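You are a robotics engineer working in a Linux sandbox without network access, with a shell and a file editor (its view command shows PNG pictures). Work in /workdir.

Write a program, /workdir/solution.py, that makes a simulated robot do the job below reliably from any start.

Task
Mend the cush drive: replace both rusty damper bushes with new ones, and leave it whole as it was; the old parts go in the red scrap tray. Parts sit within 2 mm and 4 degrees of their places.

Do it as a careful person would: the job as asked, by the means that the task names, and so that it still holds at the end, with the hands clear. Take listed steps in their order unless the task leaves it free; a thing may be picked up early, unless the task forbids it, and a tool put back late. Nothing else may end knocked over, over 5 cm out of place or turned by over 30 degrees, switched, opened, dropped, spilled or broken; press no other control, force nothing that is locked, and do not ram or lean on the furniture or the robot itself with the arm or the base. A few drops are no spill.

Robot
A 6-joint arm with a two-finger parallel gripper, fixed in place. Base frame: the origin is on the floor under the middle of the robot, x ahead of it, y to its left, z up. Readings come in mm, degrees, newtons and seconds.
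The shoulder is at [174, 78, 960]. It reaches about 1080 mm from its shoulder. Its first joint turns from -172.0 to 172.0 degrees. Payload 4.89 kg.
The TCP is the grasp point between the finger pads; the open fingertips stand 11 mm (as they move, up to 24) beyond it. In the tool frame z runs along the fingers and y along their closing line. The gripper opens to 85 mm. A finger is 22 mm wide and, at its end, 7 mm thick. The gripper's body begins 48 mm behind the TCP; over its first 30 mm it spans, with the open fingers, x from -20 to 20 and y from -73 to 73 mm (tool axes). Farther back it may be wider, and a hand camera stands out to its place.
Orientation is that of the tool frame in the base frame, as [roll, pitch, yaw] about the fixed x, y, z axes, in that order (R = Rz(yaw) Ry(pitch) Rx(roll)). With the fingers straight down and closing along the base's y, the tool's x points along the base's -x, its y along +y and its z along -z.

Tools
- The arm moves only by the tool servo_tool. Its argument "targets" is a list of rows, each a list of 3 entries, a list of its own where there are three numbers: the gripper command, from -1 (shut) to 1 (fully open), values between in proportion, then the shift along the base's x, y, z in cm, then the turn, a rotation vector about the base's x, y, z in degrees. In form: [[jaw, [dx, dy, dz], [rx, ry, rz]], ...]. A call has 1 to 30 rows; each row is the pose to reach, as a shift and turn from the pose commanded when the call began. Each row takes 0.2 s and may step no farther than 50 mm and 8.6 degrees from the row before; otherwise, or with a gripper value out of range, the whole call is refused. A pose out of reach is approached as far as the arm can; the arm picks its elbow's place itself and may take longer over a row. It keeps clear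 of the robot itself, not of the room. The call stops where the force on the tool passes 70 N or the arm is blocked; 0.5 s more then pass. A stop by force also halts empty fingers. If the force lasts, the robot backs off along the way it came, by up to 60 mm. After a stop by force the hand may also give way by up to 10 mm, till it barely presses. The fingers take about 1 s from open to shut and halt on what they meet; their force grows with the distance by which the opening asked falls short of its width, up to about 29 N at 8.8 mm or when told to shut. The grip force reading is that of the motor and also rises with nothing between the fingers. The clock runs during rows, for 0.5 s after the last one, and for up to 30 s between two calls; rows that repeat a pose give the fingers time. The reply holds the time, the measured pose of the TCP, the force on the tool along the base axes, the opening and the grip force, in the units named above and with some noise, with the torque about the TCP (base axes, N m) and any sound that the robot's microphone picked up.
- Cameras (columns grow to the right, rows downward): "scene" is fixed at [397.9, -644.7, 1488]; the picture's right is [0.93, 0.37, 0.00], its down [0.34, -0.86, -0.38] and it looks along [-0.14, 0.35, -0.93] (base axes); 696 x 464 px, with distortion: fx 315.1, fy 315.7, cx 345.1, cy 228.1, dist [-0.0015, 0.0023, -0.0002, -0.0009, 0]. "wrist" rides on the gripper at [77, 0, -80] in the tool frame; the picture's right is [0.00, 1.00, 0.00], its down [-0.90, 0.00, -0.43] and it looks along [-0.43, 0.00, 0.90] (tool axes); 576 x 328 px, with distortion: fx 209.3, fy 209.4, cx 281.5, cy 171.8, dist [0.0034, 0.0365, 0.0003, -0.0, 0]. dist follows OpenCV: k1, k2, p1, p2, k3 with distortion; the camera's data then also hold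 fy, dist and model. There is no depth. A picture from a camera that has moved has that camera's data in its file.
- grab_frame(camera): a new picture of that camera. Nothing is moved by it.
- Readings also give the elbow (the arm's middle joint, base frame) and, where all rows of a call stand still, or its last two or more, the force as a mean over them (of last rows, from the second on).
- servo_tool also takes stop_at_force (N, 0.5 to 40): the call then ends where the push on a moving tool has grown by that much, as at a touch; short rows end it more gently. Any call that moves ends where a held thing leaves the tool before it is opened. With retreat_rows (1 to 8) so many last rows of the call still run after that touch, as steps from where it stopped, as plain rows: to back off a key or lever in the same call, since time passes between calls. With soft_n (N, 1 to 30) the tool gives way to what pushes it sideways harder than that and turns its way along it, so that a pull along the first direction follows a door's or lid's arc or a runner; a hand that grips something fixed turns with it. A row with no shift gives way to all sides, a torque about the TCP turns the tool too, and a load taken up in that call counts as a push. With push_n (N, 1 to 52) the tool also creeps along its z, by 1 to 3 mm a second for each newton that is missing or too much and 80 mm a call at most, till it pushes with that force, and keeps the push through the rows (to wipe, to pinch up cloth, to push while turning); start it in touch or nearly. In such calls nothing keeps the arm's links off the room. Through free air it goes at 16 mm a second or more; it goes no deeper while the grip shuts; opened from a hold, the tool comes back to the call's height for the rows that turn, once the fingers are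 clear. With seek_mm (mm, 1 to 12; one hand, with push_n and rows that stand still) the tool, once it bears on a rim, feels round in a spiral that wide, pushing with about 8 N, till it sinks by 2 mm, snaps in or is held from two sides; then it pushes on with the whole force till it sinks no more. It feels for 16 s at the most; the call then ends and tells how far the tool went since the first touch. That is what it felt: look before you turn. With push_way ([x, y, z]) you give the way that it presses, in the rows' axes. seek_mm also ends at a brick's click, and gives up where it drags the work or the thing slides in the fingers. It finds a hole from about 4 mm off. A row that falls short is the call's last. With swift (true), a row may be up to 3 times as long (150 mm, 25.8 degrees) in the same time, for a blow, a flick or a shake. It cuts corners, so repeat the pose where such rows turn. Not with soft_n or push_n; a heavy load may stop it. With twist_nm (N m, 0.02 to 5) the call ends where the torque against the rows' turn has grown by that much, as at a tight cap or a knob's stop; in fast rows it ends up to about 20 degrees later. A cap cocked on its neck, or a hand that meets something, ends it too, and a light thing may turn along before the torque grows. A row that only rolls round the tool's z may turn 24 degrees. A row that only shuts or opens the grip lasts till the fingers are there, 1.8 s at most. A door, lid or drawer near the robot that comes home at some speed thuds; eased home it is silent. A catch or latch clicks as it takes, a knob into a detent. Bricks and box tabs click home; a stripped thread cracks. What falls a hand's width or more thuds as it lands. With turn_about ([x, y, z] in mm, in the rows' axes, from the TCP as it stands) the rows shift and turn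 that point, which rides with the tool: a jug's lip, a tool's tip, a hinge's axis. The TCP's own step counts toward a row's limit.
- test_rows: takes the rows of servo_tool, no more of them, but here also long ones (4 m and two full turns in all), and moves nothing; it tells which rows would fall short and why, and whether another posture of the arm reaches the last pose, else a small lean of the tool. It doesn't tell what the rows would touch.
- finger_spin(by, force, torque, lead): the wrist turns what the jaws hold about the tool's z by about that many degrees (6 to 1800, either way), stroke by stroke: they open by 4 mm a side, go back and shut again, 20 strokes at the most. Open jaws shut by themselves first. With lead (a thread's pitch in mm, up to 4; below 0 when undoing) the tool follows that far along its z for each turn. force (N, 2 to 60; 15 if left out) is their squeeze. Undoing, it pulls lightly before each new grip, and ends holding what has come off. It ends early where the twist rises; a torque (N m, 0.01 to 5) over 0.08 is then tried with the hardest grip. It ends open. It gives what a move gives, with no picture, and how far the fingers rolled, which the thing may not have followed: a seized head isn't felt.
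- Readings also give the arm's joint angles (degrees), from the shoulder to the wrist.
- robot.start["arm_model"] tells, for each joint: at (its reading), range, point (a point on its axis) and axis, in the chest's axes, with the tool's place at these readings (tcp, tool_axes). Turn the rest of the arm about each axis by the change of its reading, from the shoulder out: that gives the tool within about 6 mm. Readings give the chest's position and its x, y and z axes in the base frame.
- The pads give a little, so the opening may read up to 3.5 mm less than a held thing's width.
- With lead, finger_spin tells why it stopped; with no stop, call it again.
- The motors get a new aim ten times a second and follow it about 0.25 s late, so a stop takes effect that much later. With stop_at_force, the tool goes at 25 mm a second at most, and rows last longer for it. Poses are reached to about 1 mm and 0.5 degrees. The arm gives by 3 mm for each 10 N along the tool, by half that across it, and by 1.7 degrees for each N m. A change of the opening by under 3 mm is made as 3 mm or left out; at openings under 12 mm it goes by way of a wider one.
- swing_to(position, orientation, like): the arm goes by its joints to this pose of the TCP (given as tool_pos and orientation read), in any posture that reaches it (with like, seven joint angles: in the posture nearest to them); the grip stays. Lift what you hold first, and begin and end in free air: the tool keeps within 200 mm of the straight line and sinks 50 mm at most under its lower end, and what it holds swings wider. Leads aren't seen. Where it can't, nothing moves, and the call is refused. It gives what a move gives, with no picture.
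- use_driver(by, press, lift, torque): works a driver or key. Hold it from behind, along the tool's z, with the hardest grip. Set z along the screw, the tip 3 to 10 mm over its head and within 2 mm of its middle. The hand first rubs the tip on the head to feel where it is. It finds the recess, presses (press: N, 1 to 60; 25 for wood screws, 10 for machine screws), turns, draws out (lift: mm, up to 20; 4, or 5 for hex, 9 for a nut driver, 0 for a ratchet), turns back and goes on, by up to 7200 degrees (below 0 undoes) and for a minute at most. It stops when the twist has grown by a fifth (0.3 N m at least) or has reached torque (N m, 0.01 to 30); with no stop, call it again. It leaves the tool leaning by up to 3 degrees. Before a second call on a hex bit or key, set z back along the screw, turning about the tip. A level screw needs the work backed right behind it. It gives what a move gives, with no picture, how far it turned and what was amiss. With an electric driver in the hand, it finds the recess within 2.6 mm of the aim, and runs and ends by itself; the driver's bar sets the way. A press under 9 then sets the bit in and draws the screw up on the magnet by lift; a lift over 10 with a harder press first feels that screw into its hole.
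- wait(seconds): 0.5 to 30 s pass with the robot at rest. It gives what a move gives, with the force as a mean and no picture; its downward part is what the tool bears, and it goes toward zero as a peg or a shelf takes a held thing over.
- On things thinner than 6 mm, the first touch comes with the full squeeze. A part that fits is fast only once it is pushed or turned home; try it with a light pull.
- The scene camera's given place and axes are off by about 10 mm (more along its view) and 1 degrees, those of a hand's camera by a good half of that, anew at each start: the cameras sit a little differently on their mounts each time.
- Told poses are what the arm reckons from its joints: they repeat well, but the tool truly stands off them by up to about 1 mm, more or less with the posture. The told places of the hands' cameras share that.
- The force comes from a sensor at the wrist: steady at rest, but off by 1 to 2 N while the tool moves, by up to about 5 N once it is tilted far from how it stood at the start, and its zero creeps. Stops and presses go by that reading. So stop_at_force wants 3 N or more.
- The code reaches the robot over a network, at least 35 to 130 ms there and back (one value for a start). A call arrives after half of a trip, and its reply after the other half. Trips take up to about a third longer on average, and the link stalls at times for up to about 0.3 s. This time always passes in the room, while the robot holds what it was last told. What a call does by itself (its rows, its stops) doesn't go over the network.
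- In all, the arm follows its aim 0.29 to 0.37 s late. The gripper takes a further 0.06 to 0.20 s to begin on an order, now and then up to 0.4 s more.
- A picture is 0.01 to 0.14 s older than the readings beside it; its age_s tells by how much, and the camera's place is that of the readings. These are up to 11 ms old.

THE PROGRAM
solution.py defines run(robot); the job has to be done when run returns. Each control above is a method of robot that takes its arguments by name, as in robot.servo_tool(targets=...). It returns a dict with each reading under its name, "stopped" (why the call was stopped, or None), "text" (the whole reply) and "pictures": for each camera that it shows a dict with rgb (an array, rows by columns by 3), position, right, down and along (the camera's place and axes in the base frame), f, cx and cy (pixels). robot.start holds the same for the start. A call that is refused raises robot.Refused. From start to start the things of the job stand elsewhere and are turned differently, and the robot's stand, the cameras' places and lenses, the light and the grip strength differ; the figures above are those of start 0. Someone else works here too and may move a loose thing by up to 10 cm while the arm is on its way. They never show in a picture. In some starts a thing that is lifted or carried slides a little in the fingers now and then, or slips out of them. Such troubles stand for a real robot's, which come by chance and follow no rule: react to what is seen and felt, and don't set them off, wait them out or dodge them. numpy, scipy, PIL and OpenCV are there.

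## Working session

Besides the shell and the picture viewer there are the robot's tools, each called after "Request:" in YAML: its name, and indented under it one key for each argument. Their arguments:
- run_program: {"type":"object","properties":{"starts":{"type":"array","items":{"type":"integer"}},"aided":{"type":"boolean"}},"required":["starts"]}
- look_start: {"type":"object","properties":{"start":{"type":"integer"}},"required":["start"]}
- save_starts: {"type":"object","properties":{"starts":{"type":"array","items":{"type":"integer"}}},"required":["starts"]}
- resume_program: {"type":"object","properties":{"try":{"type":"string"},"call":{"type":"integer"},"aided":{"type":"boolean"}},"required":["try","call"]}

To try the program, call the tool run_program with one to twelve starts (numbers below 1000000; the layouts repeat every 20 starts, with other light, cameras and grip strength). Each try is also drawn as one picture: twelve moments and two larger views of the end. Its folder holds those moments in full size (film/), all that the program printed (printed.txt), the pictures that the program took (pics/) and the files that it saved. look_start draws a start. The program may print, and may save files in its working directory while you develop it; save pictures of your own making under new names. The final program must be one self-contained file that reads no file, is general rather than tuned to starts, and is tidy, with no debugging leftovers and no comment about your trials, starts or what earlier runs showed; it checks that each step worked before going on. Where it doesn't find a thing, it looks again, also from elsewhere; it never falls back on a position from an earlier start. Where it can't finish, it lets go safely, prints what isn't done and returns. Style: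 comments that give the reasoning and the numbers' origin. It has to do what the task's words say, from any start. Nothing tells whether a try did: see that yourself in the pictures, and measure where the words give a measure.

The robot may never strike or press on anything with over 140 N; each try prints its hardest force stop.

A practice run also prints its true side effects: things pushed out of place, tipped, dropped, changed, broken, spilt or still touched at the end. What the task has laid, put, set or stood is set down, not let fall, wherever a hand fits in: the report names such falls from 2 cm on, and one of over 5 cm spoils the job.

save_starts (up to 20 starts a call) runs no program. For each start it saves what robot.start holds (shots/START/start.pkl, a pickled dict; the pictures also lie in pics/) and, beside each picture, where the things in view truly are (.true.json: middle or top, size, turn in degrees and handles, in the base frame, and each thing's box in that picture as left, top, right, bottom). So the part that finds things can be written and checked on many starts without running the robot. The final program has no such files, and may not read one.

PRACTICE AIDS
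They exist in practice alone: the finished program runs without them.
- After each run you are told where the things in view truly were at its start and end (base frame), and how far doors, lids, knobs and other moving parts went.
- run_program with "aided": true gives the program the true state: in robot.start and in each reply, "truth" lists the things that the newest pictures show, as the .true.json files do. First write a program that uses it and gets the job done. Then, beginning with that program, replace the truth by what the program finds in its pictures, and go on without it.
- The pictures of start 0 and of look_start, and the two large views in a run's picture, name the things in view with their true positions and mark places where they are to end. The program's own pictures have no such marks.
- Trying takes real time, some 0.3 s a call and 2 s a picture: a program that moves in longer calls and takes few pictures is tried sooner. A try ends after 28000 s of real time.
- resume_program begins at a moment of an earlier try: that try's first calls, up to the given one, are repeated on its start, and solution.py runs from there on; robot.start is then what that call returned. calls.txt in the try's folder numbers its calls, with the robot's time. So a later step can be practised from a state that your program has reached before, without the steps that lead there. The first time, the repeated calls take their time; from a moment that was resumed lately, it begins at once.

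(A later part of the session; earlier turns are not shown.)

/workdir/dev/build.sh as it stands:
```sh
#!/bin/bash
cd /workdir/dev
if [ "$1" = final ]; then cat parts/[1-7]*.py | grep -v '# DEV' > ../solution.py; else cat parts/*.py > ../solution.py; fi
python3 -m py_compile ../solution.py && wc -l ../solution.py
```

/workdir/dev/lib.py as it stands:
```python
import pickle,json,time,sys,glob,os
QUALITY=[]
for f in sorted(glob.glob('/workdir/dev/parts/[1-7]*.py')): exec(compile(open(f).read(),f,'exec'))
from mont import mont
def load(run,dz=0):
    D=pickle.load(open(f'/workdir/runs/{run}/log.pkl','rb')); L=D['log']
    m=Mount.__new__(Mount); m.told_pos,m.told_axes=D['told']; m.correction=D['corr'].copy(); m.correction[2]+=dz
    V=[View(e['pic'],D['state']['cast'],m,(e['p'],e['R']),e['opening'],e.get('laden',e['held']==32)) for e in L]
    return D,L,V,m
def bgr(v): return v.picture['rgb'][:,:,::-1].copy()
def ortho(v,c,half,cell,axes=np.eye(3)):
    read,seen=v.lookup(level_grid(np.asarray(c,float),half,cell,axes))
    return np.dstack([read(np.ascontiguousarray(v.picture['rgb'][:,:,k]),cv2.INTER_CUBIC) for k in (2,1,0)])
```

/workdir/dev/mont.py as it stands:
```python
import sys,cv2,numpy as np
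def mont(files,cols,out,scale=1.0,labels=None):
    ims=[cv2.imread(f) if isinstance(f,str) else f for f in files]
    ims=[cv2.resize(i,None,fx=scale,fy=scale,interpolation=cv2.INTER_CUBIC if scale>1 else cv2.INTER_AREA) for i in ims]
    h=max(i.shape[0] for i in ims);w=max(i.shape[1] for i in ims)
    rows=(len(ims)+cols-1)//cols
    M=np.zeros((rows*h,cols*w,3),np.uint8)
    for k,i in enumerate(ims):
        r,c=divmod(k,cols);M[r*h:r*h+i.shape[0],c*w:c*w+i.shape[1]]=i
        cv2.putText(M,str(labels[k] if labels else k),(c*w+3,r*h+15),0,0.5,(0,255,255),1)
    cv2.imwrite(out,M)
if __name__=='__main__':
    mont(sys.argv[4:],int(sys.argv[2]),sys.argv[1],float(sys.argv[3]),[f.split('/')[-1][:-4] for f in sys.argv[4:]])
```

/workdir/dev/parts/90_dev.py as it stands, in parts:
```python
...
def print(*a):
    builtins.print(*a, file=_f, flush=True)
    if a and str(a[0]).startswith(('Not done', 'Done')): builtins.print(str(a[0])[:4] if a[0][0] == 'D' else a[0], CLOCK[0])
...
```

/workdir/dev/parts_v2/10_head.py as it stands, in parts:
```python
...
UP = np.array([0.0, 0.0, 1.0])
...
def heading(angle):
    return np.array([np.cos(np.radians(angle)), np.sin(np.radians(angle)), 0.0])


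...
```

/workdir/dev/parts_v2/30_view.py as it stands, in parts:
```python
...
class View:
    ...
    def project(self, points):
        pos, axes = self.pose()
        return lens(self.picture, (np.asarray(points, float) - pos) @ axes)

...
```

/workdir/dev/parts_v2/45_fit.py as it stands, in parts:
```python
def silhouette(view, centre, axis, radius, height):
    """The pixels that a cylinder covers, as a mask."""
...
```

Request:
run_program:
  starts: [100,101,102,103,104,105,106,107,108,109]

```text
start 100: the program ran to its end; ended at 440 s after 238 calls; force stops 0; side effects: none; picture: runs/023_start100/film.png
truly, at the start (base frame, mm): damper bush middle [167.0, -772.0, 755.0], turned 7.0 degrees; damper bush middle [90.0, -671.0, 755.0], turned -130.0 degrees; sprocket carrier middle [310.0, -685.0, 829.0], turned -180.0 degrees; cush scrap top [-20.0, -795.0, 744.0], turned -19.0 degrees; red scrap tray middle [-20.0, -795.0, 753.0], turned -19.0 degrees
truly, at the end (base frame, mm): sprocket carrier middle [310.0, -685.0, 829.0], turned 180.0 degrees; rusty damper bush middle [-18.0, -769.0, 759.0], turned -140.0 degrees; rusty damper bush middle [-22.0, -817.0, 759.0], turned -141.0 degrees; cush scrap top [-20.0, -795.0, 744.0], turned -19.0 degrees; steel plate middle [518.0, -618.0, 750.0], turned -159.0 degrees; pressure plate middle [518.0, -762.0, 760.0], turned -170.0 degrees; plate rest middle [588.0, -690.0, 744.0], turned -180.0 degrees; cush drive leaflet middle [157.0, -1021.0, 873.0], turned 175.0 degrees; red scrap tray middle [-20.0, -795.0, 753.0], turned -19.0 degrees; steel plate middle [658.0, -618.0, 750.0], turned -173.0 degrees; steel plate middle [658.0, -762.0, 750.0], turned -145.0 degrees
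Done: both bushes are changed and the carrier is home.

start 101: the program ran to its end; ended at 413 s after 218 calls; force stops 0; side effects: none; picture: runs/023_start101/film.png
truly, at the start (base frame, mm): damper bush middle [684.0, 86.0, 755.0], turned 179.0 degrees; damper bush middle [550.0, -45.0, 755.0], turned -29.0 degrees; damper bush middle [505.0, 280.0, 807.0], turned -90.0 degrees; sprocket carrier middle [535.0, 310.0, 829.0], turned -90.0 degrees; rusty damper bush middle [565.0, 280.0, 807.0], turned -90.0 degrees; cush scrap top [539.0, 129.0, 744.0], turned 63.0 degrees; red scrap tray middle [539.0, 129.0, 753.0], turned 63.0 degrees
truly, at the end (base frame, mm): sprocket carrier middle [535.0, 310.0, 829.0], turned -89.0 degrees; rusty damper bush middle [561.0, 137.0, 759.0], turned -30.0 degrees; rusty damper bush middle [515.0, 124.0, 759.0], turned -30.0 degrees; cush scrap top [539.0, 129.0, 744.0], turned 64.0 degrees; red scrap tray middle [539.0, 129.0, 753.0], turned 64.0 degrees; steel plate middle [468.0, 518.0, 750.0], turned -69.0 degrees; pressure plate middle [612.0, 518.0, 760.0], turned -80.0 degrees; plate rest middle [540.0, 588.0, 744.0], turned -90.0 degrees; cush drive leaflet middle [844.0, 206.0, 873.0], turned -87.0 degrees; steel plate middle [468.0, 658.0, 750.0], turned -83.0 degrees; steel plate middle [612.0, 658.0, 750.0], turned -55.0 degrees
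Done: both bushes are changed and the carrier is home.

start 102: the program ran to its end; ended at 162 s after 99 calls; force stops 0; side effects: cush worn was dropped, not set down; picture: runs/023_start102/film.png
truly, at the start (base frame, mm): damper bush middle [664.0, 405.0, 755.0], turned 117.0 degrees; damper bush middle [424.0, 568.0, 755.0], turned 94.0 degrees; sprocket carrier middle [300.0, 527.0, 829.0], turned -45.0 degrees; cush scrap top [491.0, 354.0, 744.0], turned 168.0 degrees; steel plate middle [106.0, 627.0, 750.0], turned -24.0 degrees; plate rest middle [107.0, 727.0, 744.0], turned -45.0 degrees; pressure plate middle [208.0, 728.0, 760.0], turned -35.0 degrees; steel plate middle [7.0, 725.0, 750.0], turned -38.0 degrees; steel plate middle [109.0, 827.0, 750.0], turned -10.0 degrees; clutch lifter middle [-87.0, 815.0, 755.0], turned -45.0 degrees
truly, at the end (base frame, mm): damper bush middle [664.0, 405.0, 755.0], turned 117.0 degrees; damper bush middle [300.0, 569.0, 807.0], turned -45.0 degrees; damper bush middle [424.0, 568.0, 755.0], turned 94.0 degrees; damper bush middle [300.0, 485.0, 807.0], turned -45.0 degrees; sprocket carrier middle [535.0, 509.0, 767.0], turned -45.0 degrees; rusty damper bush middle [363.0, 386.0, 756.0], turned -174.0 degrees; rusty damper bush middle [514.0, 365.0, 759.0], turned -6.0 degrees; cush scrap top [495.0, 352.0, 744.0], turned 166.0 degrees; red scrap tray middle [495.0, 352.0, 753.0], turned 166.0 degrees; cush drive leaflet middle [641.0, 671.0, 873.0], turned -49.0 degrees
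Not done: changing the bushes, putting the carrier back on; an old bush is missing.

start 103: the program ran to its end; ended at 413 s after 210 calls; force stops 0; side effects: none; picture: runs/023_start103/film.png
truly, at the start (base frame, mm): damper bush middle [705.0, 85.0, 755.0], turned -52.0 degrees; damper bush middle [545.0, 41.0, 755.0], turned 102.0 degrees; sprocket carrier middle [585.0, 210.0, 829.0], turned -90.0 degrees; cush scrap top [669.0, -156.0, 744.0], turned -112.0 degrees; red scrap tray middle [669.0, -156.0, 753.0], turned -112.0 degrees
truly, at the end (base frame, mm): sprocket carrier middle [585.0, 210.0, 829.0], turned -90.0 degrees; rusty damper bush middle [690.0, -162.0, 759.0], turned -60.0 degrees; rusty damper bush middle [643.0, -150.0, 759.0], turned -59.0 degrees; cush scrap top [669.0, -156.0, 744.0], turned -112.0 degrees; steel plate middle [518.0, 418.0, 750.0], turned -69.0 degrees; pressure plate middle [662.0, 418.0, 760.0], turned -80.0 degrees; plate rest middle [590.0, 488.0, 744.0], turned -90.0 degrees; cush drive leaflet middle [898.0, 33.0, 873.0], turned -96.0 degrees; steel plate middle [518.0, 558.0, 750.0], turned -83.0 degrees; steel plate middle [662.0, 558.0, 750.0], turned -55.0 degrees; red scrap tray middle [669.0, -156.0, 753.0], turned -112.0 degrees
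Done: both bushes are changed and the carrier is home.

start 104: the program ran to its end; ended at 394 s after 206 calls; force stops 0; side effects: none; picture: runs/023_start104/film.png
truly, at the start (base frame, mm): damper bush middle [822.0, 99.0, 755.0], turned -138.0 degrees; damper bush middle [795.0, -1.0, 755.0], turned 49.0 degrees; sprocket carrier middle [685.0, 210.0, 829.0], turned -90.0 degrees; cush scrap top [651.0, -49.0, 744.0], turned 147.0 degrees
truly, at the end (base frame, mm): sprocket carrier middle [685.0, 210.0, 829.0], turned -90.0 degrees; rusty damper bush middle [676.0, -53.0, 759.0], turned -50.0 degrees; rusty damper bush middle [628.0, -49.0, 759.0], turned -50.0 degrees; cush scrap top [651.0, -49.0, 744.0], turned 147.0 degrees; steel plate middle [618.0, 418.0, 750.0], turned -69.0 degrees; pressure plate middle [762.0, 418.0, 760.0], turned -80.0 degrees; red scrap tray middle [651.0, -49.0, 753.0], turned 147.0 degrees; cush drive leaflet middle [973.0, 71.0, 873.0], turned -89.0 degrees; plate rest middle [690.0, 488.0, 744.0], turned -90.0 degrees; steel plate middle [618.0, 558.0, 750.0], turned -83.0 degrees; steel plate middle [762.0, 558.0, 750.0], turned -55.0 degrees
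Done: both bushes are changed and the carrier is home.

start 105: the program ran to its end; ended at 403 s after 210 calls; force stops 0; side effects: none; picture: runs/023_start105/film.png
truly, at the start (base frame, mm): damper bush middle [362.0, 664.0, 755.0], turned -18.0 degrees; damper bush middle [440.0, 559.0, 755.0], turned 132.0 degrees; sprocket carrier middle [230.0, 668.0, 829.0], turned -45.0 degrees; cush scrap top [288.0, 498.0, 744.0], turned -84.0 degrees; red scrap tray middle [288.0, 498.0, 753.0], turned -84.0 degrees
truly, at the end (base frame, mm): sprocket carrier middle [230.0, 668.0, 829.0], turned -45.0 degrees; rusty damper bush middle [297.0, 519.0, 759.0], turned 20.0 degrees; rusty damper bush middle [276.0, 476.0, 759.0], turned 20.0 degrees; cush scrap top [288.0, 498.0, 744.0], turned -84.0 degrees; red scrap tray middle [288.0, 498.0, 753.0], turned -84.0 degrees; steel plate middle [35.0, 768.0, 750.0], turned -24.0 degrees; pressure plate middle [137.0, 870.0, 760.0], turned -35.0 degrees; plate rest middle [37.0, 868.0, 744.0], turned -45.0 degrees; cush drive leaflet middle [542.0, 785.0, 873.0], turned -59.0 degrees; steel plate middle [-64.0, 867.0, 750.0], turned -38.0 degrees; steel plate middle [38.0, 969.0, 750.0], turned -10.0 degrees
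Done: both bushes are changed and the carrier is home.

start 106: the program ran to its end; ended at 409 s after 216 calls; force stops 0; side effects: none; picture: runs/023_start106/film.png
truly, at the start (base frame, mm): damper bush middle [283.0, 500.0, 755.0], turned -175.0 degrees; damper bush middle [639.0, 526.0, 755.0], turned 54.0 degrees; sprocket carrier middle [195.0, 633.0, 829.0], turned -45.0 degrees; cush scrap top [471.0, 424.0, 744.0], turned -46.0 degrees; steel plate middle [0.0, 733.0, 750.0], turned -24.0 degrees
truly, at the end (base frame, mm): sprocket carrier middle [195.0, 633.0, 829.0], turned -45.0 degrees; rusty damper bush middle [487.0, 440.0, 759.0], turned 1.0 degrees; rusty damper bush middle [449.0, 407.0, 759.0], turned -3.0 degrees; cush scrap top [471.0, 424.0, 744.0], turned -46.0 degrees; steel plate middle [0.0, 733.0, 750.0], turned -24.0 degrees; pressure plate middle [102.0, 834.0, 760.0], turned -35.0 degrees; cush drive leaflet middle [465.0, 796.0, 873.0], turned -34.0 degrees; plate rest middle [1.0, 833.0, 744.0], turned -45.0 degrees; red scrap tray middle [471.0, 424.0, 753.0], turned -46.0 degrees; steel plate middle [-99.0, 832.0, 750.0], turned -38.0 degrees; steel plate middle [3.0, 933.0, 750.0], turned -10.0 degrees
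Done: both bushes are changed and the carrier is home.

start 107: the program ran to its end; ended at 395 s after 205 calls; force stops 0; side effects: none; picture: runs/023_start107/film.png
truly, at the start (base frame, mm): damper bush middle [818.0, 59.0, 755.0], turned 95.0 degrees; damper bush middle [648.0, 160.0, 755.0], turned 66.0 degrees; sprocket carrier middle [735.0, 310.0, 829.0], turned -90.0 degrees; cush scrap top [768.0, -58.0, 744.0], turned -92.0 degrees
truly, at the end (base frame, mm): sprocket carrier middle [735.0, 310.0, 829.0], turned -90.0 degrees; rusty damper bush middle [741.0, -57.0, 759.0], turned -50.0 degrees; rusty damper bush middle [789.0, -61.0, 759.0], turned -50.0 degrees; cush scrap top [768.0, -58.0, 744.0], turned -92.0 degrees; steel plate middle [668.0, 518.0, 750.0], turned -69.0 degrees; pressure plate middle [812.0, 518.0, 760.0], turned -80.0 degrees; plate rest middle [740.0, 588.0, 744.0], turned -90.0 degrees; cush drive leaflet middle [1029.0, 116.0, 873.0], turned -91.0 degrees; steel plate middle [668.0, 658.0, 750.0], turned -83.0 degrees; steel plate middle [812.0, 658.0, 750.0], turned -55.0 degrees; red scrap tray middle [768.0, -58.0, 753.0], turned -92.0 degrees
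Done: both bushes are changed and the carrier is home.

start 108: the program ran to its end; ended at 413 s after 208 calls; force stops 0; side effects: none; picture: runs/023_start108/film.png
truly, at the start (base frame, mm): damper bush middle [346.0, -612.0, 755.0], turned 117.0 degrees; damper bush middle [238.0, -565.0, 755.0], turned 154.0 degrees; sprocket carrier middle [510.0, -585.0, 829.0], turned 180.0 degrees; cush scrap top [130.0, -600.0, 744.0], turned -1.0 degrees; red scrap tray middle [130.0, -600.0, 753.0], turned -1.0 degrees; cush drive leaflet middle [385.0, -859.0, 873.0], turned -175.0 degrees
truly, at the end (base frame, mm): sprocket carrier middle [510.0, -585.0, 829.0], turned 180.0 degrees; rusty damper bush middle [127.0, -573.0, 759.0], turned -130.0 degrees; rusty damper bush middle [131.0, -621.0, 759.0], turned -128.0 degrees; cush scrap top [130.0, -600.0, 744.0], turned -1.0 degrees; steel plate middle [718.0, -518.0, 750.0], turned -159.0 degrees; pressure plate middle [718.0, -662.0, 760.0], turned -170.0 degrees; cush drive leaflet middle [385.0, -859.0, 873.0], turned -175.0 degrees; plate rest middle [788.0, -590.0, 744.0], turned -180.0 degrees; steel plate middle [858.0, -518.0, 750.0], turned -173.0 degrees; steel plate middle [858.0, -662.0, 750.0], turned -145.0 degrees; red scrap tray middle [130.0, -600.0, 753.0], turned -1.0 degrees
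Done: both bushes are changed and the carrier is home.

start 109: the program ran to its end; ended at 390 s after 206 calls; force stops 0; side effects: none; picture: runs/023_start109/film.png
truly, at the start (base frame, mm): damper bush middle [793.0, 16.0, 755.0], turned 118.0 degrees; damper bush middle [830.0, -202.0, 755.0], turned -159.0 degrees; sprocket carrier middle [635.0, 210.0, 829.0], turned -90.0 degrees; cush scrap top [595.0, 36.0, 744.0], turned 94.0 degrees; steel plate middle [568.0, 418.0, 750.0], turned -69.0 degrees
truly, at the end (base frame, mm): sprocket carrier middle [635.0, 210.0, 829.0], turned -90.0 degrees; rusty damper bush middle [569.0, 34.0, 759.0], turned -41.0 degrees; rusty damper bush middle [617.0, 37.0, 759.0], turned -41.0 degrees; cush scrap top [595.0, 36.0, 744.0], turned 94.0 degrees; red scrap tray middle [595.0, 36.0, 753.0], turned 94.0 degrees; steel plate middle [568.0, 418.0, 750.0], turned -69.0 degrees; pressure plate middle [712.0, 418.0, 760.0], turned -80.0 degrees; plate rest middle [640.0, 488.0, 744.0], turned -90.0 degrees; cush drive leaflet middle [952.0, 114.0, 873.0], turned -88.0 degrees; steel plate middle [568.0, 558.0, 750.0], turned -83.0 degrees; steel plate middle [712.0, 558.0, 750.0], turned -55.0 degrees
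Done: both bushes are changed and the carrier is home.
```

View /workdir/runs/023_start102/film.png

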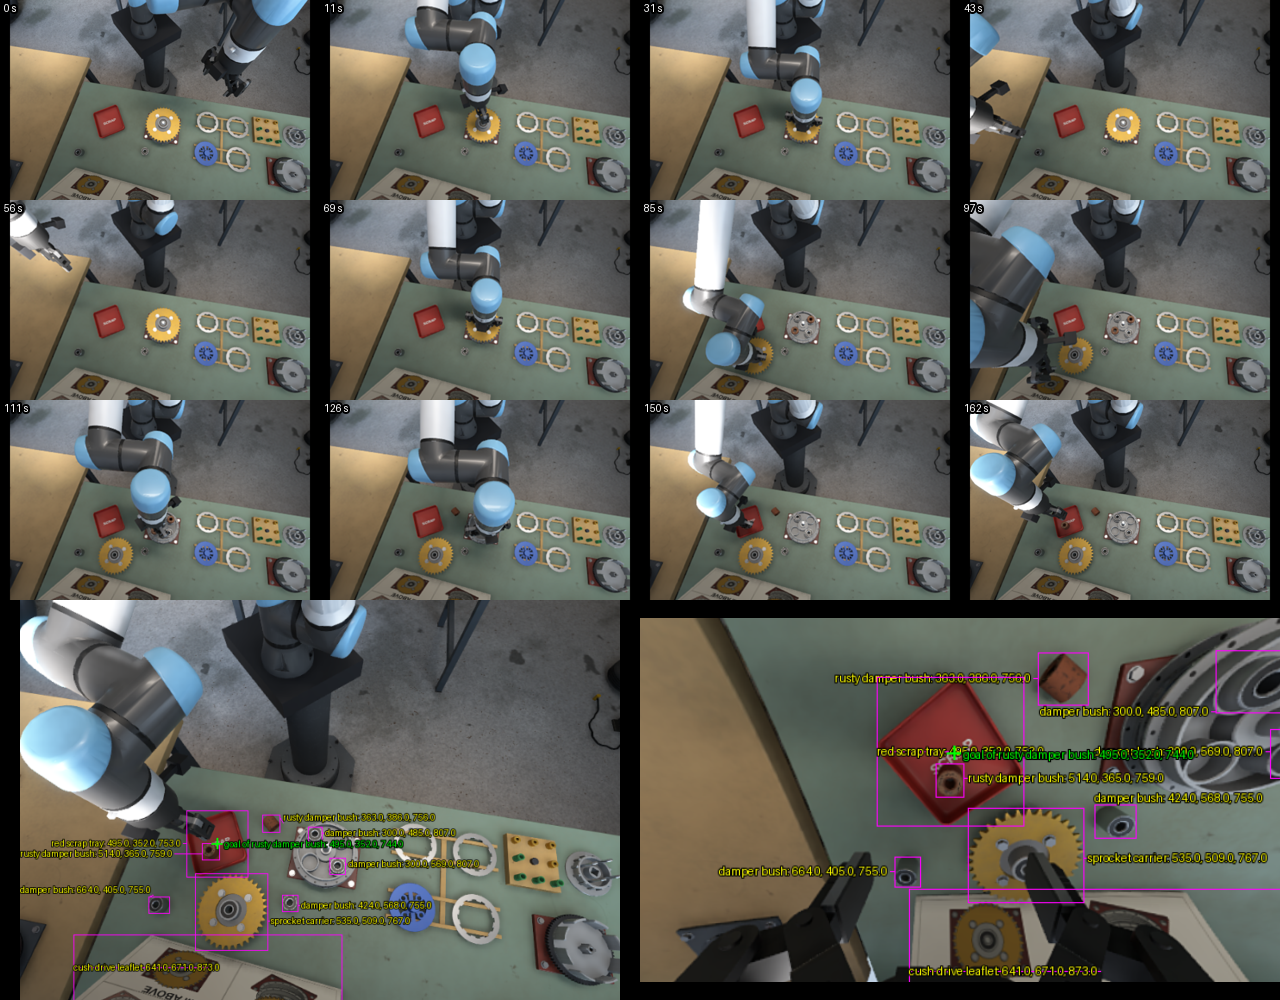

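```bash
cd /workdir/runs/023_start102; ls . pics | head -70; sed -n 55,100p calls.txt | cut -c1-220
```

```text
.:
calls.txt
film
film.png
pics
printed.txt
solution.py

pics:
000_scene.json
000_scene.png
000_wrist.json
000_wrist.png
004_wrist.json
004_wrist.png
006_wrist.json
006_wrist.png
008_wrist.json
008_wrist.png
011_wrist.json
011_wrist.png
013_wrist.json
013_wrist.png
015_wrist.json
015_wrist.png
018_wrist.json
018_wrist.png
020_wrist.json
020_wrist.png
022_wrist.json
022_wrist.png
025_wrist.json
025_wrist.png
035_wrist.json
035_wrist.png
037_wrist.json
037_wrist.png
040_wrist.json
040_wrist.png
042_wrist.json
042_wrist.png
045_wrist.json
045_wrist.png
047_wrist.json
047_wrist.png
050_wrist.json
050_wrist.png
059_wrist.json
059_wrist.png
061_wrist.json
061_wrist.png
076_wrist.json
076_wrist.png
080_wrist.json
080_wrist.png
082_wrist.json
082_wrist.png
085_wrist.json
085_wrist.png
087_wrist.json
087_wrist.png
101_wrist.json
101_wrist.png
111_wrist.json
111_wrist.png
121_wrist.json
121_wrist.png
123_wrist.json
123_wrist.png
55 85.5 s servo_tool
56 86.8 s servo_tool
57 90.3 s servo_tool
58 91.8 s servo_tool
59 93.2 s servo_tool
60 94.1 s servo_tool
61 94.2 s grab_frame
62 97.2 s servo_tool
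63 98.7 s servo_tool
64 98.7 s grab_frame
65 101.4 s servo_tool
66 101.5 s grab_frame
67 104.2 s servo_tool
68 104.3 s grab_frame
69 106.7 s servo_tool
70 106.8 s grab_frame
71 109.5 s servo_tool
72 111.0 s servo_tool
73 112.3 s servo_tool
74 115.0 s servo_tool
75 116.5 s servo_tool
76 118.6 s servo_tool
77 119.9 s servo_tool
78 121.0 s servo_tool
79 123.7 s servo_tool
80 125.6 s servo_tool
81 125.6 s grab_frame
82 128.3 s servo_tool
83 129.8 s servo_tool
84 131.1 s servo_tool
85 133.8 s servo_tool
86 135.3 s servo_tool
87 138.0 s servo_tool
88 141.7 s servo_tool
89 141.8 s grab_frame
90 142.7 s servo_tool
91 144.8 s servo_tool
92 150.3 s servo_tool
93 151.6 s servo_tool
94 155.3 s servo_tool
95 158.0 s servo_tool
96 159.5 s servo_tool
97 159.6 s grab_frame
98 162.4 s servo_tool
99 162.4 s grab_frame
```

```bash
cd /workdir/dev; ./build.sh
```

```text
1304 ../solution.py
```

Request:
run_program:
  starts: [102]
  aided: true

```text
start 102: the program ran to its end; ended at 436 s after 230 calls; force stops 0; side effects: none; picture: runs/024_start102/film.png
truly, at the start (base frame, mm): damper bush middle [664.0, 405.0, 755.0], turned 117.0 degrees; damper bush middle [424.0, 568.0, 755.0], turned 94.0 degrees; sprocket carrier middle [300.0, 527.0, 829.0], turned -45.0 degrees; cush scrap top [491.0, 354.0, 744.0], turned 168.0 degrees; steel plate middle [106.0, 627.0, 750.0], turned -24.0 degrees; plate rest middle [107.0, 727.0, 744.0], turned -45.0 degrees; pressure plate middle [208.0, 728.0, 760.0], turned -35.0 degrees; steel plate middle [7.0, 725.0, 750.0], turned -38.0 degrees; steel plate middle [109.0, 827.0, 750.0], turned -10.0 degrees; clutch lifter middle [-87.0, 815.0, 755.0], turned -45.0 degrees
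truly, at the end (base frame, mm): sprocket carrier middle [300.0, 527.0, 829.0], turned -45.0 degrees; rusty damper bush middle [512.0, 365.0, 759.0], turned -6.0 degrees; rusty damper bush middle [474.0, 335.0, 759.0], turned -6.0 degrees; cush scrap top [491.0, 354.0, 744.0], turned 168.0 degrees; steel plate middle [106.0, 627.0, 750.0], turned -24.0 degrees; pressure plate middle [208.0, 728.0, 760.0], turned -35.0 degrees; red scrap tray middle [491.0, 354.0, 753.0], turned 168.0 degrees; plate rest middle [107.0, 727.0, 744.0], turned -45.0 degrees; cush drive leaflet middle [641.0, 671.0, 873.0], turned -49.0 degrees; steel plate middle [7.0, 725.0, 750.0], turned -38.0 degrees; steel plate middle [109.0, 827.0, 750.0], turned -10.0 degrees
SLIP put_on_carrier 42.0 call 182 [234. -14. 135.] from [234. -15.  54.]
Done 435.9
```

```bash
cd /workdir/runs/024_start102; grep -nE "^ (7[0-9]|8[0-9]|9[0-5]) " dev.txt | cut -c1-260
```

```text
83: 71 cross_to n=10  p=[342.5, 526.9, 933.4] o=[179.9, 0.2, 179.8] F=[0.0, 0.5, -0.5] w=85.1 g=0.0  
84: 72 open n=1  p=[342.5, 527.0, 933.5] o=[179.9, 0.2, 179.8] F=[-0.2, 0.4, -0.6] w=48.4 g=0.1  
85: 73 grip_bush n=3  p=[342.4, 526.7, 859.3] o=[179.9, 0.2, 179.8] F=[0.1, 0.3, -0.6] w=48.4 g=0.0  
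86: 74 grip_bush n=10 {'stop_at_force': 5.0} p=[342.5, 526.7, 835.2] o=[179.9, 0.2, 179.8] F=[0.1, 0.6, 0.3] w=48.4 g=0.0  
87: 75 shut_on n=1  p=[342.5, 526.8, 835.4] o=[-179.7, -0.1, 179.8] F=[-0.3, 0.1, 0.2] w=32.0 g=38.8  
88: 76 cross_to n=10  p=[342.5, 526.9, 933.6] o=[-179.8, 0.0, 179.8] F=[0.2, 0.8, -2.1] w=32.0 g=38.8  
89: 77 cross_to n=12  p=[504.8, 362.5, 933.4] o=[-179.8, -0.2, -140.7] F=[-0.6, 1.2, -1.7] w=32.0 g=39.3  
92: 79 cross_to n=1  p=[511.3, 364.8, 933.4] o=[-179.8, -0.2, -140.8] F=[-0.7, 0.3, -1.3] w=32.0 g=39.0  
93: 80 lower n=7  p=[511.7, 365.0, 842.3] o=[-180.0, 0.2, -140.8] F=[-0.3, 0.1, 0.1] w=32.0 g=38.7  
94: 81 lower n=26 {'stop_at_force': 4.0} p=[511.6, 365.0, 787.5] o=[-179.9, 0.2, -140.8] F=[-0.2, 0.1, -0.2] w=32.0 g=39.0 stopped in row 25: the force on the tool changed by as much  
96: 82 open n=1  p=[511.6, 365.0, 787.5] o=[-179.9, 0.2, -140.8] F=[-0.2, 0.0, -0.2] w=45.5 g=0.1  
97: 83 let_go n=15  p=[511.0, 365.3, 933.1] o=[-179.9, 0.2, -140.8] F=[0.7, 1.0, -1.6] w=45.5 g=0.1  
98: 84 cross_to n=10  p=[320.6, 573.1, 933.3] o=[179.8, 0.1, -114.7] F=[-0.2, 0.6, -1.0] w=45.5 g=0.0  
99: 85 open n=1  p=[320.7, 573.0, 933.3] o=[179.8, 0.1, -114.7] F=[0.3, 0.4, -1.1] w=85.1 g=0.0  
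103: 87 cross_to n=10  p=[257.9, 527.0, 933.7] o=[179.8, 0.1, 180.0] F=[0.5, 0.8, -0.3] w=85.1 g=0.1  
104: 88 open n=1  p=[258.0, 527.1, 933.8] o=[179.8, 0.1, 180.0] F=[0.4, 0.9, -0.2] w=48.4 g=0.0  
105: 89 grip_bush n=3  p=[258.4, 527.2, 858.9] o=[179.9, 0.0, 180.0] F=[0.0, 0.1, -0.5] w=48.4 g=0.0  
106: 90 grip_bush n=10 {'stop_at_force': 5.0} p=[257.9, 527.0, 835.5] o=[179.9, 0.0, 180.0] F=[0.1, 0.6, -0.1] w=48.4 g=0.0  
107: 91 shut_on n=1  p=[257.9, 527.0, 835.7] o=[179.9, 0.0, 180.0] F=[-0.1, 0.8, 0.2] w=32.0 g=38.8  
108: 92 cross_to n=10  p=[258.6, 526.3, 933.5] o=[-179.8, -0.2, 180.0] F=[0.0, 0.6, -1.7] w=32.0 g=39.1  
109: 93 cross_to n=15  p=[508.0, 362.1, 933.7] o=[180.0, -0.2, -141.1] F=[-0.7, 0.3, -1.1] w=32.0 g=39.1  
112: 95 cross_to n=3  p=[473.1, 334.8, 933.2] o=[180.0, -0.1, -141.1] F=[0.0, 0.2, -1.6] w=32.0 g=38.9  
```

```bash
cd /workdir/dev && python3 - <<'E'
from lib import *
D,L,V,m=load('024_start102')
print(D['state'].keys()); print(D['state'])
print([ (i,e['tag']) for i,e in enumerate(L)])
print(L[-1]['truth'][:2])
E
ls /workdir/runs | tr '\n' ' ' | cut -c1-3000 | tail -c 900; ls /workdir/dev
```

```text
dict_keys(['cast', 'drive', 'pins', 'tray', 'spares', 'carrier', 'held', 'source'])
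{'cast': (np.float32(0.0041863844), np.float32(0.005839117)), 'drive': array([300.36853303, 526.95251281, 740.06943161]), 'pins': 0.03111550717463187, 'tray': (array([492.36853303, 352.95251281, 740.06943161]), np.float64(81.0)), 'spares': [], 'carrier': array([534.04940531, 512.41070099, 794.31508303]), 'held': array([-0.39877758,  0.17046946,  4.424     ]), 'source': (array([533.86073545, 512.70279959, 793.776     ]), array([[-7.06437195e-01, -7.07775644e-01, -3.55908712e-04],
       [-7.07775733e-01,  7.06437106e-01,  3.54951958e-04],
       [ 2.00770376e-07,  5.02654815e-04, -9.99999874e-01]]))}
[(0, 'look_down_on'), (1, 'look_down_on'), (2, 'measure_drive'), (3, 'measure_drive'), (4, 'measure_drive'), (5, 'measure_drive'), (6, 'measure_drive'), (7, 'measure_drive'), (8, 'measure_drive'), (9, 'measure_drive'), (10, 'look_down_on'), (11, 'look_down_on'), (12, 'look_down_on'), (13, 'look_down_on'), (14, 'look_down_on'), (15, 'look_down_on'), (16, 'look_down_on'), (17, 'sight'), (18, 'sight'), (19, 'look_down_on'), (20, 'look_round'), (21, 'look_round'), (22, 'look_round'), (23, 'inspect'), (24, 'look_in_tray'), (25, 'inspect'), (26, 'look_in_tray'), (27, 'inspect'), (28, 'look_in_tray'), (29, 'take_spare'), (30, 'take_spare'), (31, 'sight'), (32, 'sight'), (33, 'inspect'), (34, 'look_in_tray'), (35, 'take_spare'), (36, 'take_spare'), (37, 'sight'), (38, 'sight'), (39, 'inspect'), (40, 'look_in_tray'), (41, 'look_down_on'), (42, 'look_round'), (43, 'look_round'), (44, 'look_round'), (45, 'sight'), (46, 'sight'), (47, 'look_down_on'), (48, 'look_round'), (49, 'look_round'), (50, 'look_round'), (51, 'sight'), (52, 'sight'), (53, 'look_down_on'), (54, 'look_round'), (55, 'look_round'), (56, 'look_round')]
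[{'name': 'damper bush', 'centre': [258.0, 527.0, 807.0], 'size': [32.0, 32.0, 31.0], 'yaw': 82.0, 'tilt': 0, 'foot_top_z': [792.0, 823.0]}, {'name': 'damper bush', 'centre': [342.0, 527.0, 807.0], 'size': [32.0, 32.0, 31.0], 'yaw': -82.0, 'tilt': 0, 'foot_top_z': [792.0, 823.0]}]
 008_start13 008_start16 008_start4 008_start7 009_start10 009_start13 009_start16 009_start2 010_start0 010_start1 010_start3 010_start4 010_start5 010_start6 010_start7 010_start8 011_start11 011_start12 011_start14 011_start15 011_start17 011_start18 011_start19 011_start9 012_start20 012_start21 012_start23 012_start24 012_start25 012_start26 012_start27 012_start28 012_start29 012_start31 012_start32 012_start35 013_start20 014_start41 014_start42 014_start43 014_start45 014_start50 014_start51 014_start52 014_start53 014_start54 014_start57 014_start58 014_start59 015_start15 015_start20 015_start26 015_start9 016_start15 017_start15 018_start15 019_start15 020_start15 021_start15 021_start35 022_start15 022_start61 022_start62 022_start63 023_start100 023_start101 023_start102 023_start103 023_start104 023_start105 023_start106 023_start107 023_start108 023_start109 024_start102 
a.png
b.png
base.py
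build.sh
ed.py
lib.py
mont.py
parts
parts_v1
parts_v2
s.sh
sc0.png
sc12.png
sc18.png
sc6.png
surveys.pkl
t1.py
t10.py
t11.py
t12.py
t13.py
t14.py
t15.py
t16.py
t17.py
t18.py
t2.py
t3.py
t4.py
t5.py
t6.py
t7.py
t8.py
t9.py
v0.py
w.png
```

```bash
cd /workdir/dev && cat > t19.py <<'E'
from lib import *
ims=[];labs=[]
for s in (41,53,54,59,45,52,57,43):
    D,L,V,m=load(f'014_start{s}'); drive=D['state']['drive']
    tr=[t for e in L[-4:] for t in (e['truth'] or []) if 'bush' in t['name'] and t['tilt']>5]
    if not tr: tr=[t for e in L[-4:] for t in (e['truth'] or []) if 'rusty' in t['name'] and np.hypot(*(np.array(t['centre'])-drive)[:2])>60]
    t=tr[-1]; c=np.array(t['centre']); print(s,t['name'],(c-drive).round(),t['tilt'],t['yaw'],t['size'],[e['tag'] for e in L[-4:]])
    for v in V[-4:]:
        u=v.project(c); x,y=int(u[0]),int(u[1]); im=cv2.copyMakeBorder(bgr(v),60,60,60,60,cv2.BORDER_CONSTANT)
        x=np.clip(x,0,575);y=np.clip(y,0,327)
        ims.append(cv2.resize(im[y+15:y+105,x+15:x+105],(180,180),interpolation=cv2.INTER_CUBIC)); labs.append(str(s))
mont(ims,8,'a.png',1,labs)
E
python3 t19.py
```

```text
41 rusty damper bush [-103.   26.   16.] 90 -90.0 [32.0, 32.0, 31.0] ['look_down_on', 'aftermath', 'aftermath', 'aftermath']
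53 rusty damper bush [  65. -104.   15.] 180 20.0 [32.0, 32.0, 31.0] ['look_down_on', 'aftermath', 'aftermath', 'aftermath']
54 rusty damper bush [  93. -440.   19.] 0 -56.0 [32.0, 32.0, 31.0] ['look_down_on', 'aftermath', 'aftermath', 'aftermath']
59 rusty damper bush [-19. -99.  41.] 0 -52.0 [32.0, 32.0, 31.0] ['look_down_on', 'aftermath', 'aftermath', 'aftermath']
45 damper bush [ 68. -73.  16.] 90 50.0 [32.0, 32.0, 31.0] ['look_down_on', 'aftermath', 'aftermath', 'aftermath']
52 damper bush [152. -93.  17.] 90 -134.0 [32.0, 32.0, 31.0] ['look_down_on', 'aftermath', 'aftermath', 'aftermath']
57 damper bush [  79. -202.   16.] 90 -85.0 [32.0, 32.0, 31.0] ['look_down_on', 'aftermath', 'aftermath', 'aftermath']
43 damper bush [47. -2. 80.] 60 168.0 [32.0, 32.0, 31.0] ['look_down_on', 'aftermath', 'aftermath', 'aftermath']
```

View /workdir/dev/a.png

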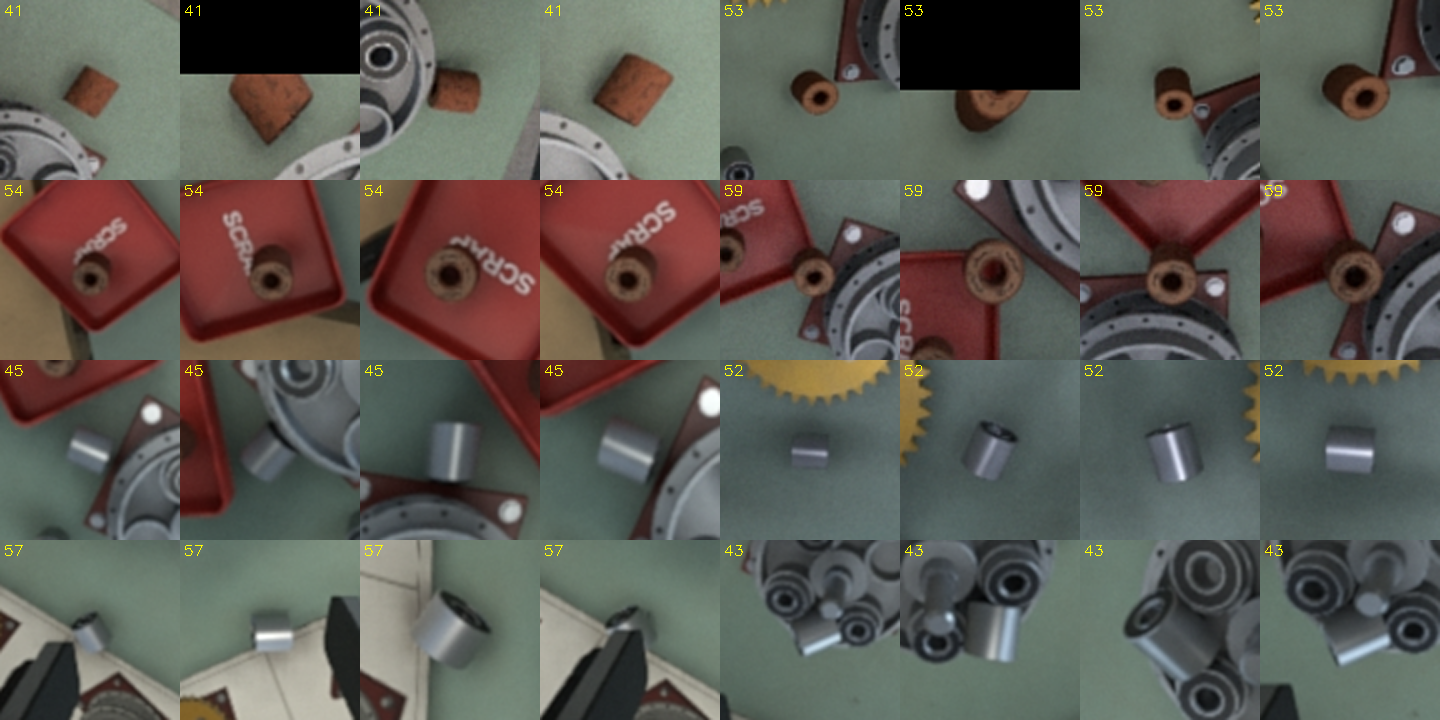

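```bash
cd /workdir/dev && cat > t20.py <<'E'
from lib import *
def rust2(view):
    return ((view.red > 0.14) & (view.red < 0.7) & (view.yellow > 0.11)
            & (view.yellow < view.red + 0.03) & (view.yellow > 0.45 * view.red)).astype(np.float32)
def steel(view):
    return ((abs(view.yellow - view.red) < 0.12) & (abs(view.yellow + view.red) < 0.24)).astype(np.float32)
ims=[];labs=[]
for s in (41,53,54,59,45,52,57,43):
    D,L,V,m=load(f'014_start{s}'); drive=D['state']['drive']
    tr=[t for e in L[-4:] for t in (e['truth'] or []) if 'bush' in t['name'] and t['tilt']>5]
    if not tr: tr=[t for e in L[-4:] for t in (e['truth'] or []) if 'rusty' in t['name'] and np.hypot(*(np.array(t['centre'])-drive)[:2])>60]
    t=tr[-1]; c=np.array(t['centre'])
    for v in V[-4:]:
        lay=(rust2 if 'rusty' in t['name'] else steel)(v)
        im=bgr(v)//2; im[...,1]+=(lay*120).astype(np.uint8)
        u=v.project(c); x,y=int(u[0]),int(u[1]); im=cv2.copyMakeBorder(im,60,60,60,60,cv2.BORDER_CONSTANT)
        x=np.clip(x,0,575);y=np.clip(y,0,327)
        ims.append(cv2.resize(im[y+15:y+105,x+15:x+105],(180,180),interpolation=cv2.INTER_NEAREST)); labs.append(str(s))
    if 'rusty' in t['name']:
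        v=V[-1]; mk=silhouette(v,c,heading(t['yaw']+90) if t['tilt']==90 else UP,14,28)>0
        print(s,np.percentile(v.red[mk],[5,25,50,75,95]).round(2),np.percentile(v.yellow[mk],[5,25,50,75,95]).round(2))
mont(ims,8,'a.png',1,labs)
E
python3 t20.py
```

```text
41 [0.33 0.46 0.48 0.5  0.51] [0.23 0.29 0.31 0.33 0.36]
53 [0.27 0.37 0.43 0.5  0.69] [0.26 0.29 0.31 0.41 0.46]
54 [0.29 0.31 0.37 0.55 0.72] [0.2  0.23 0.24 0.29 0.42]
59 [0.27 0.3  0.34 0.53 0.71] [0.2  0.23 0.25 0.29 0.4 ]
```

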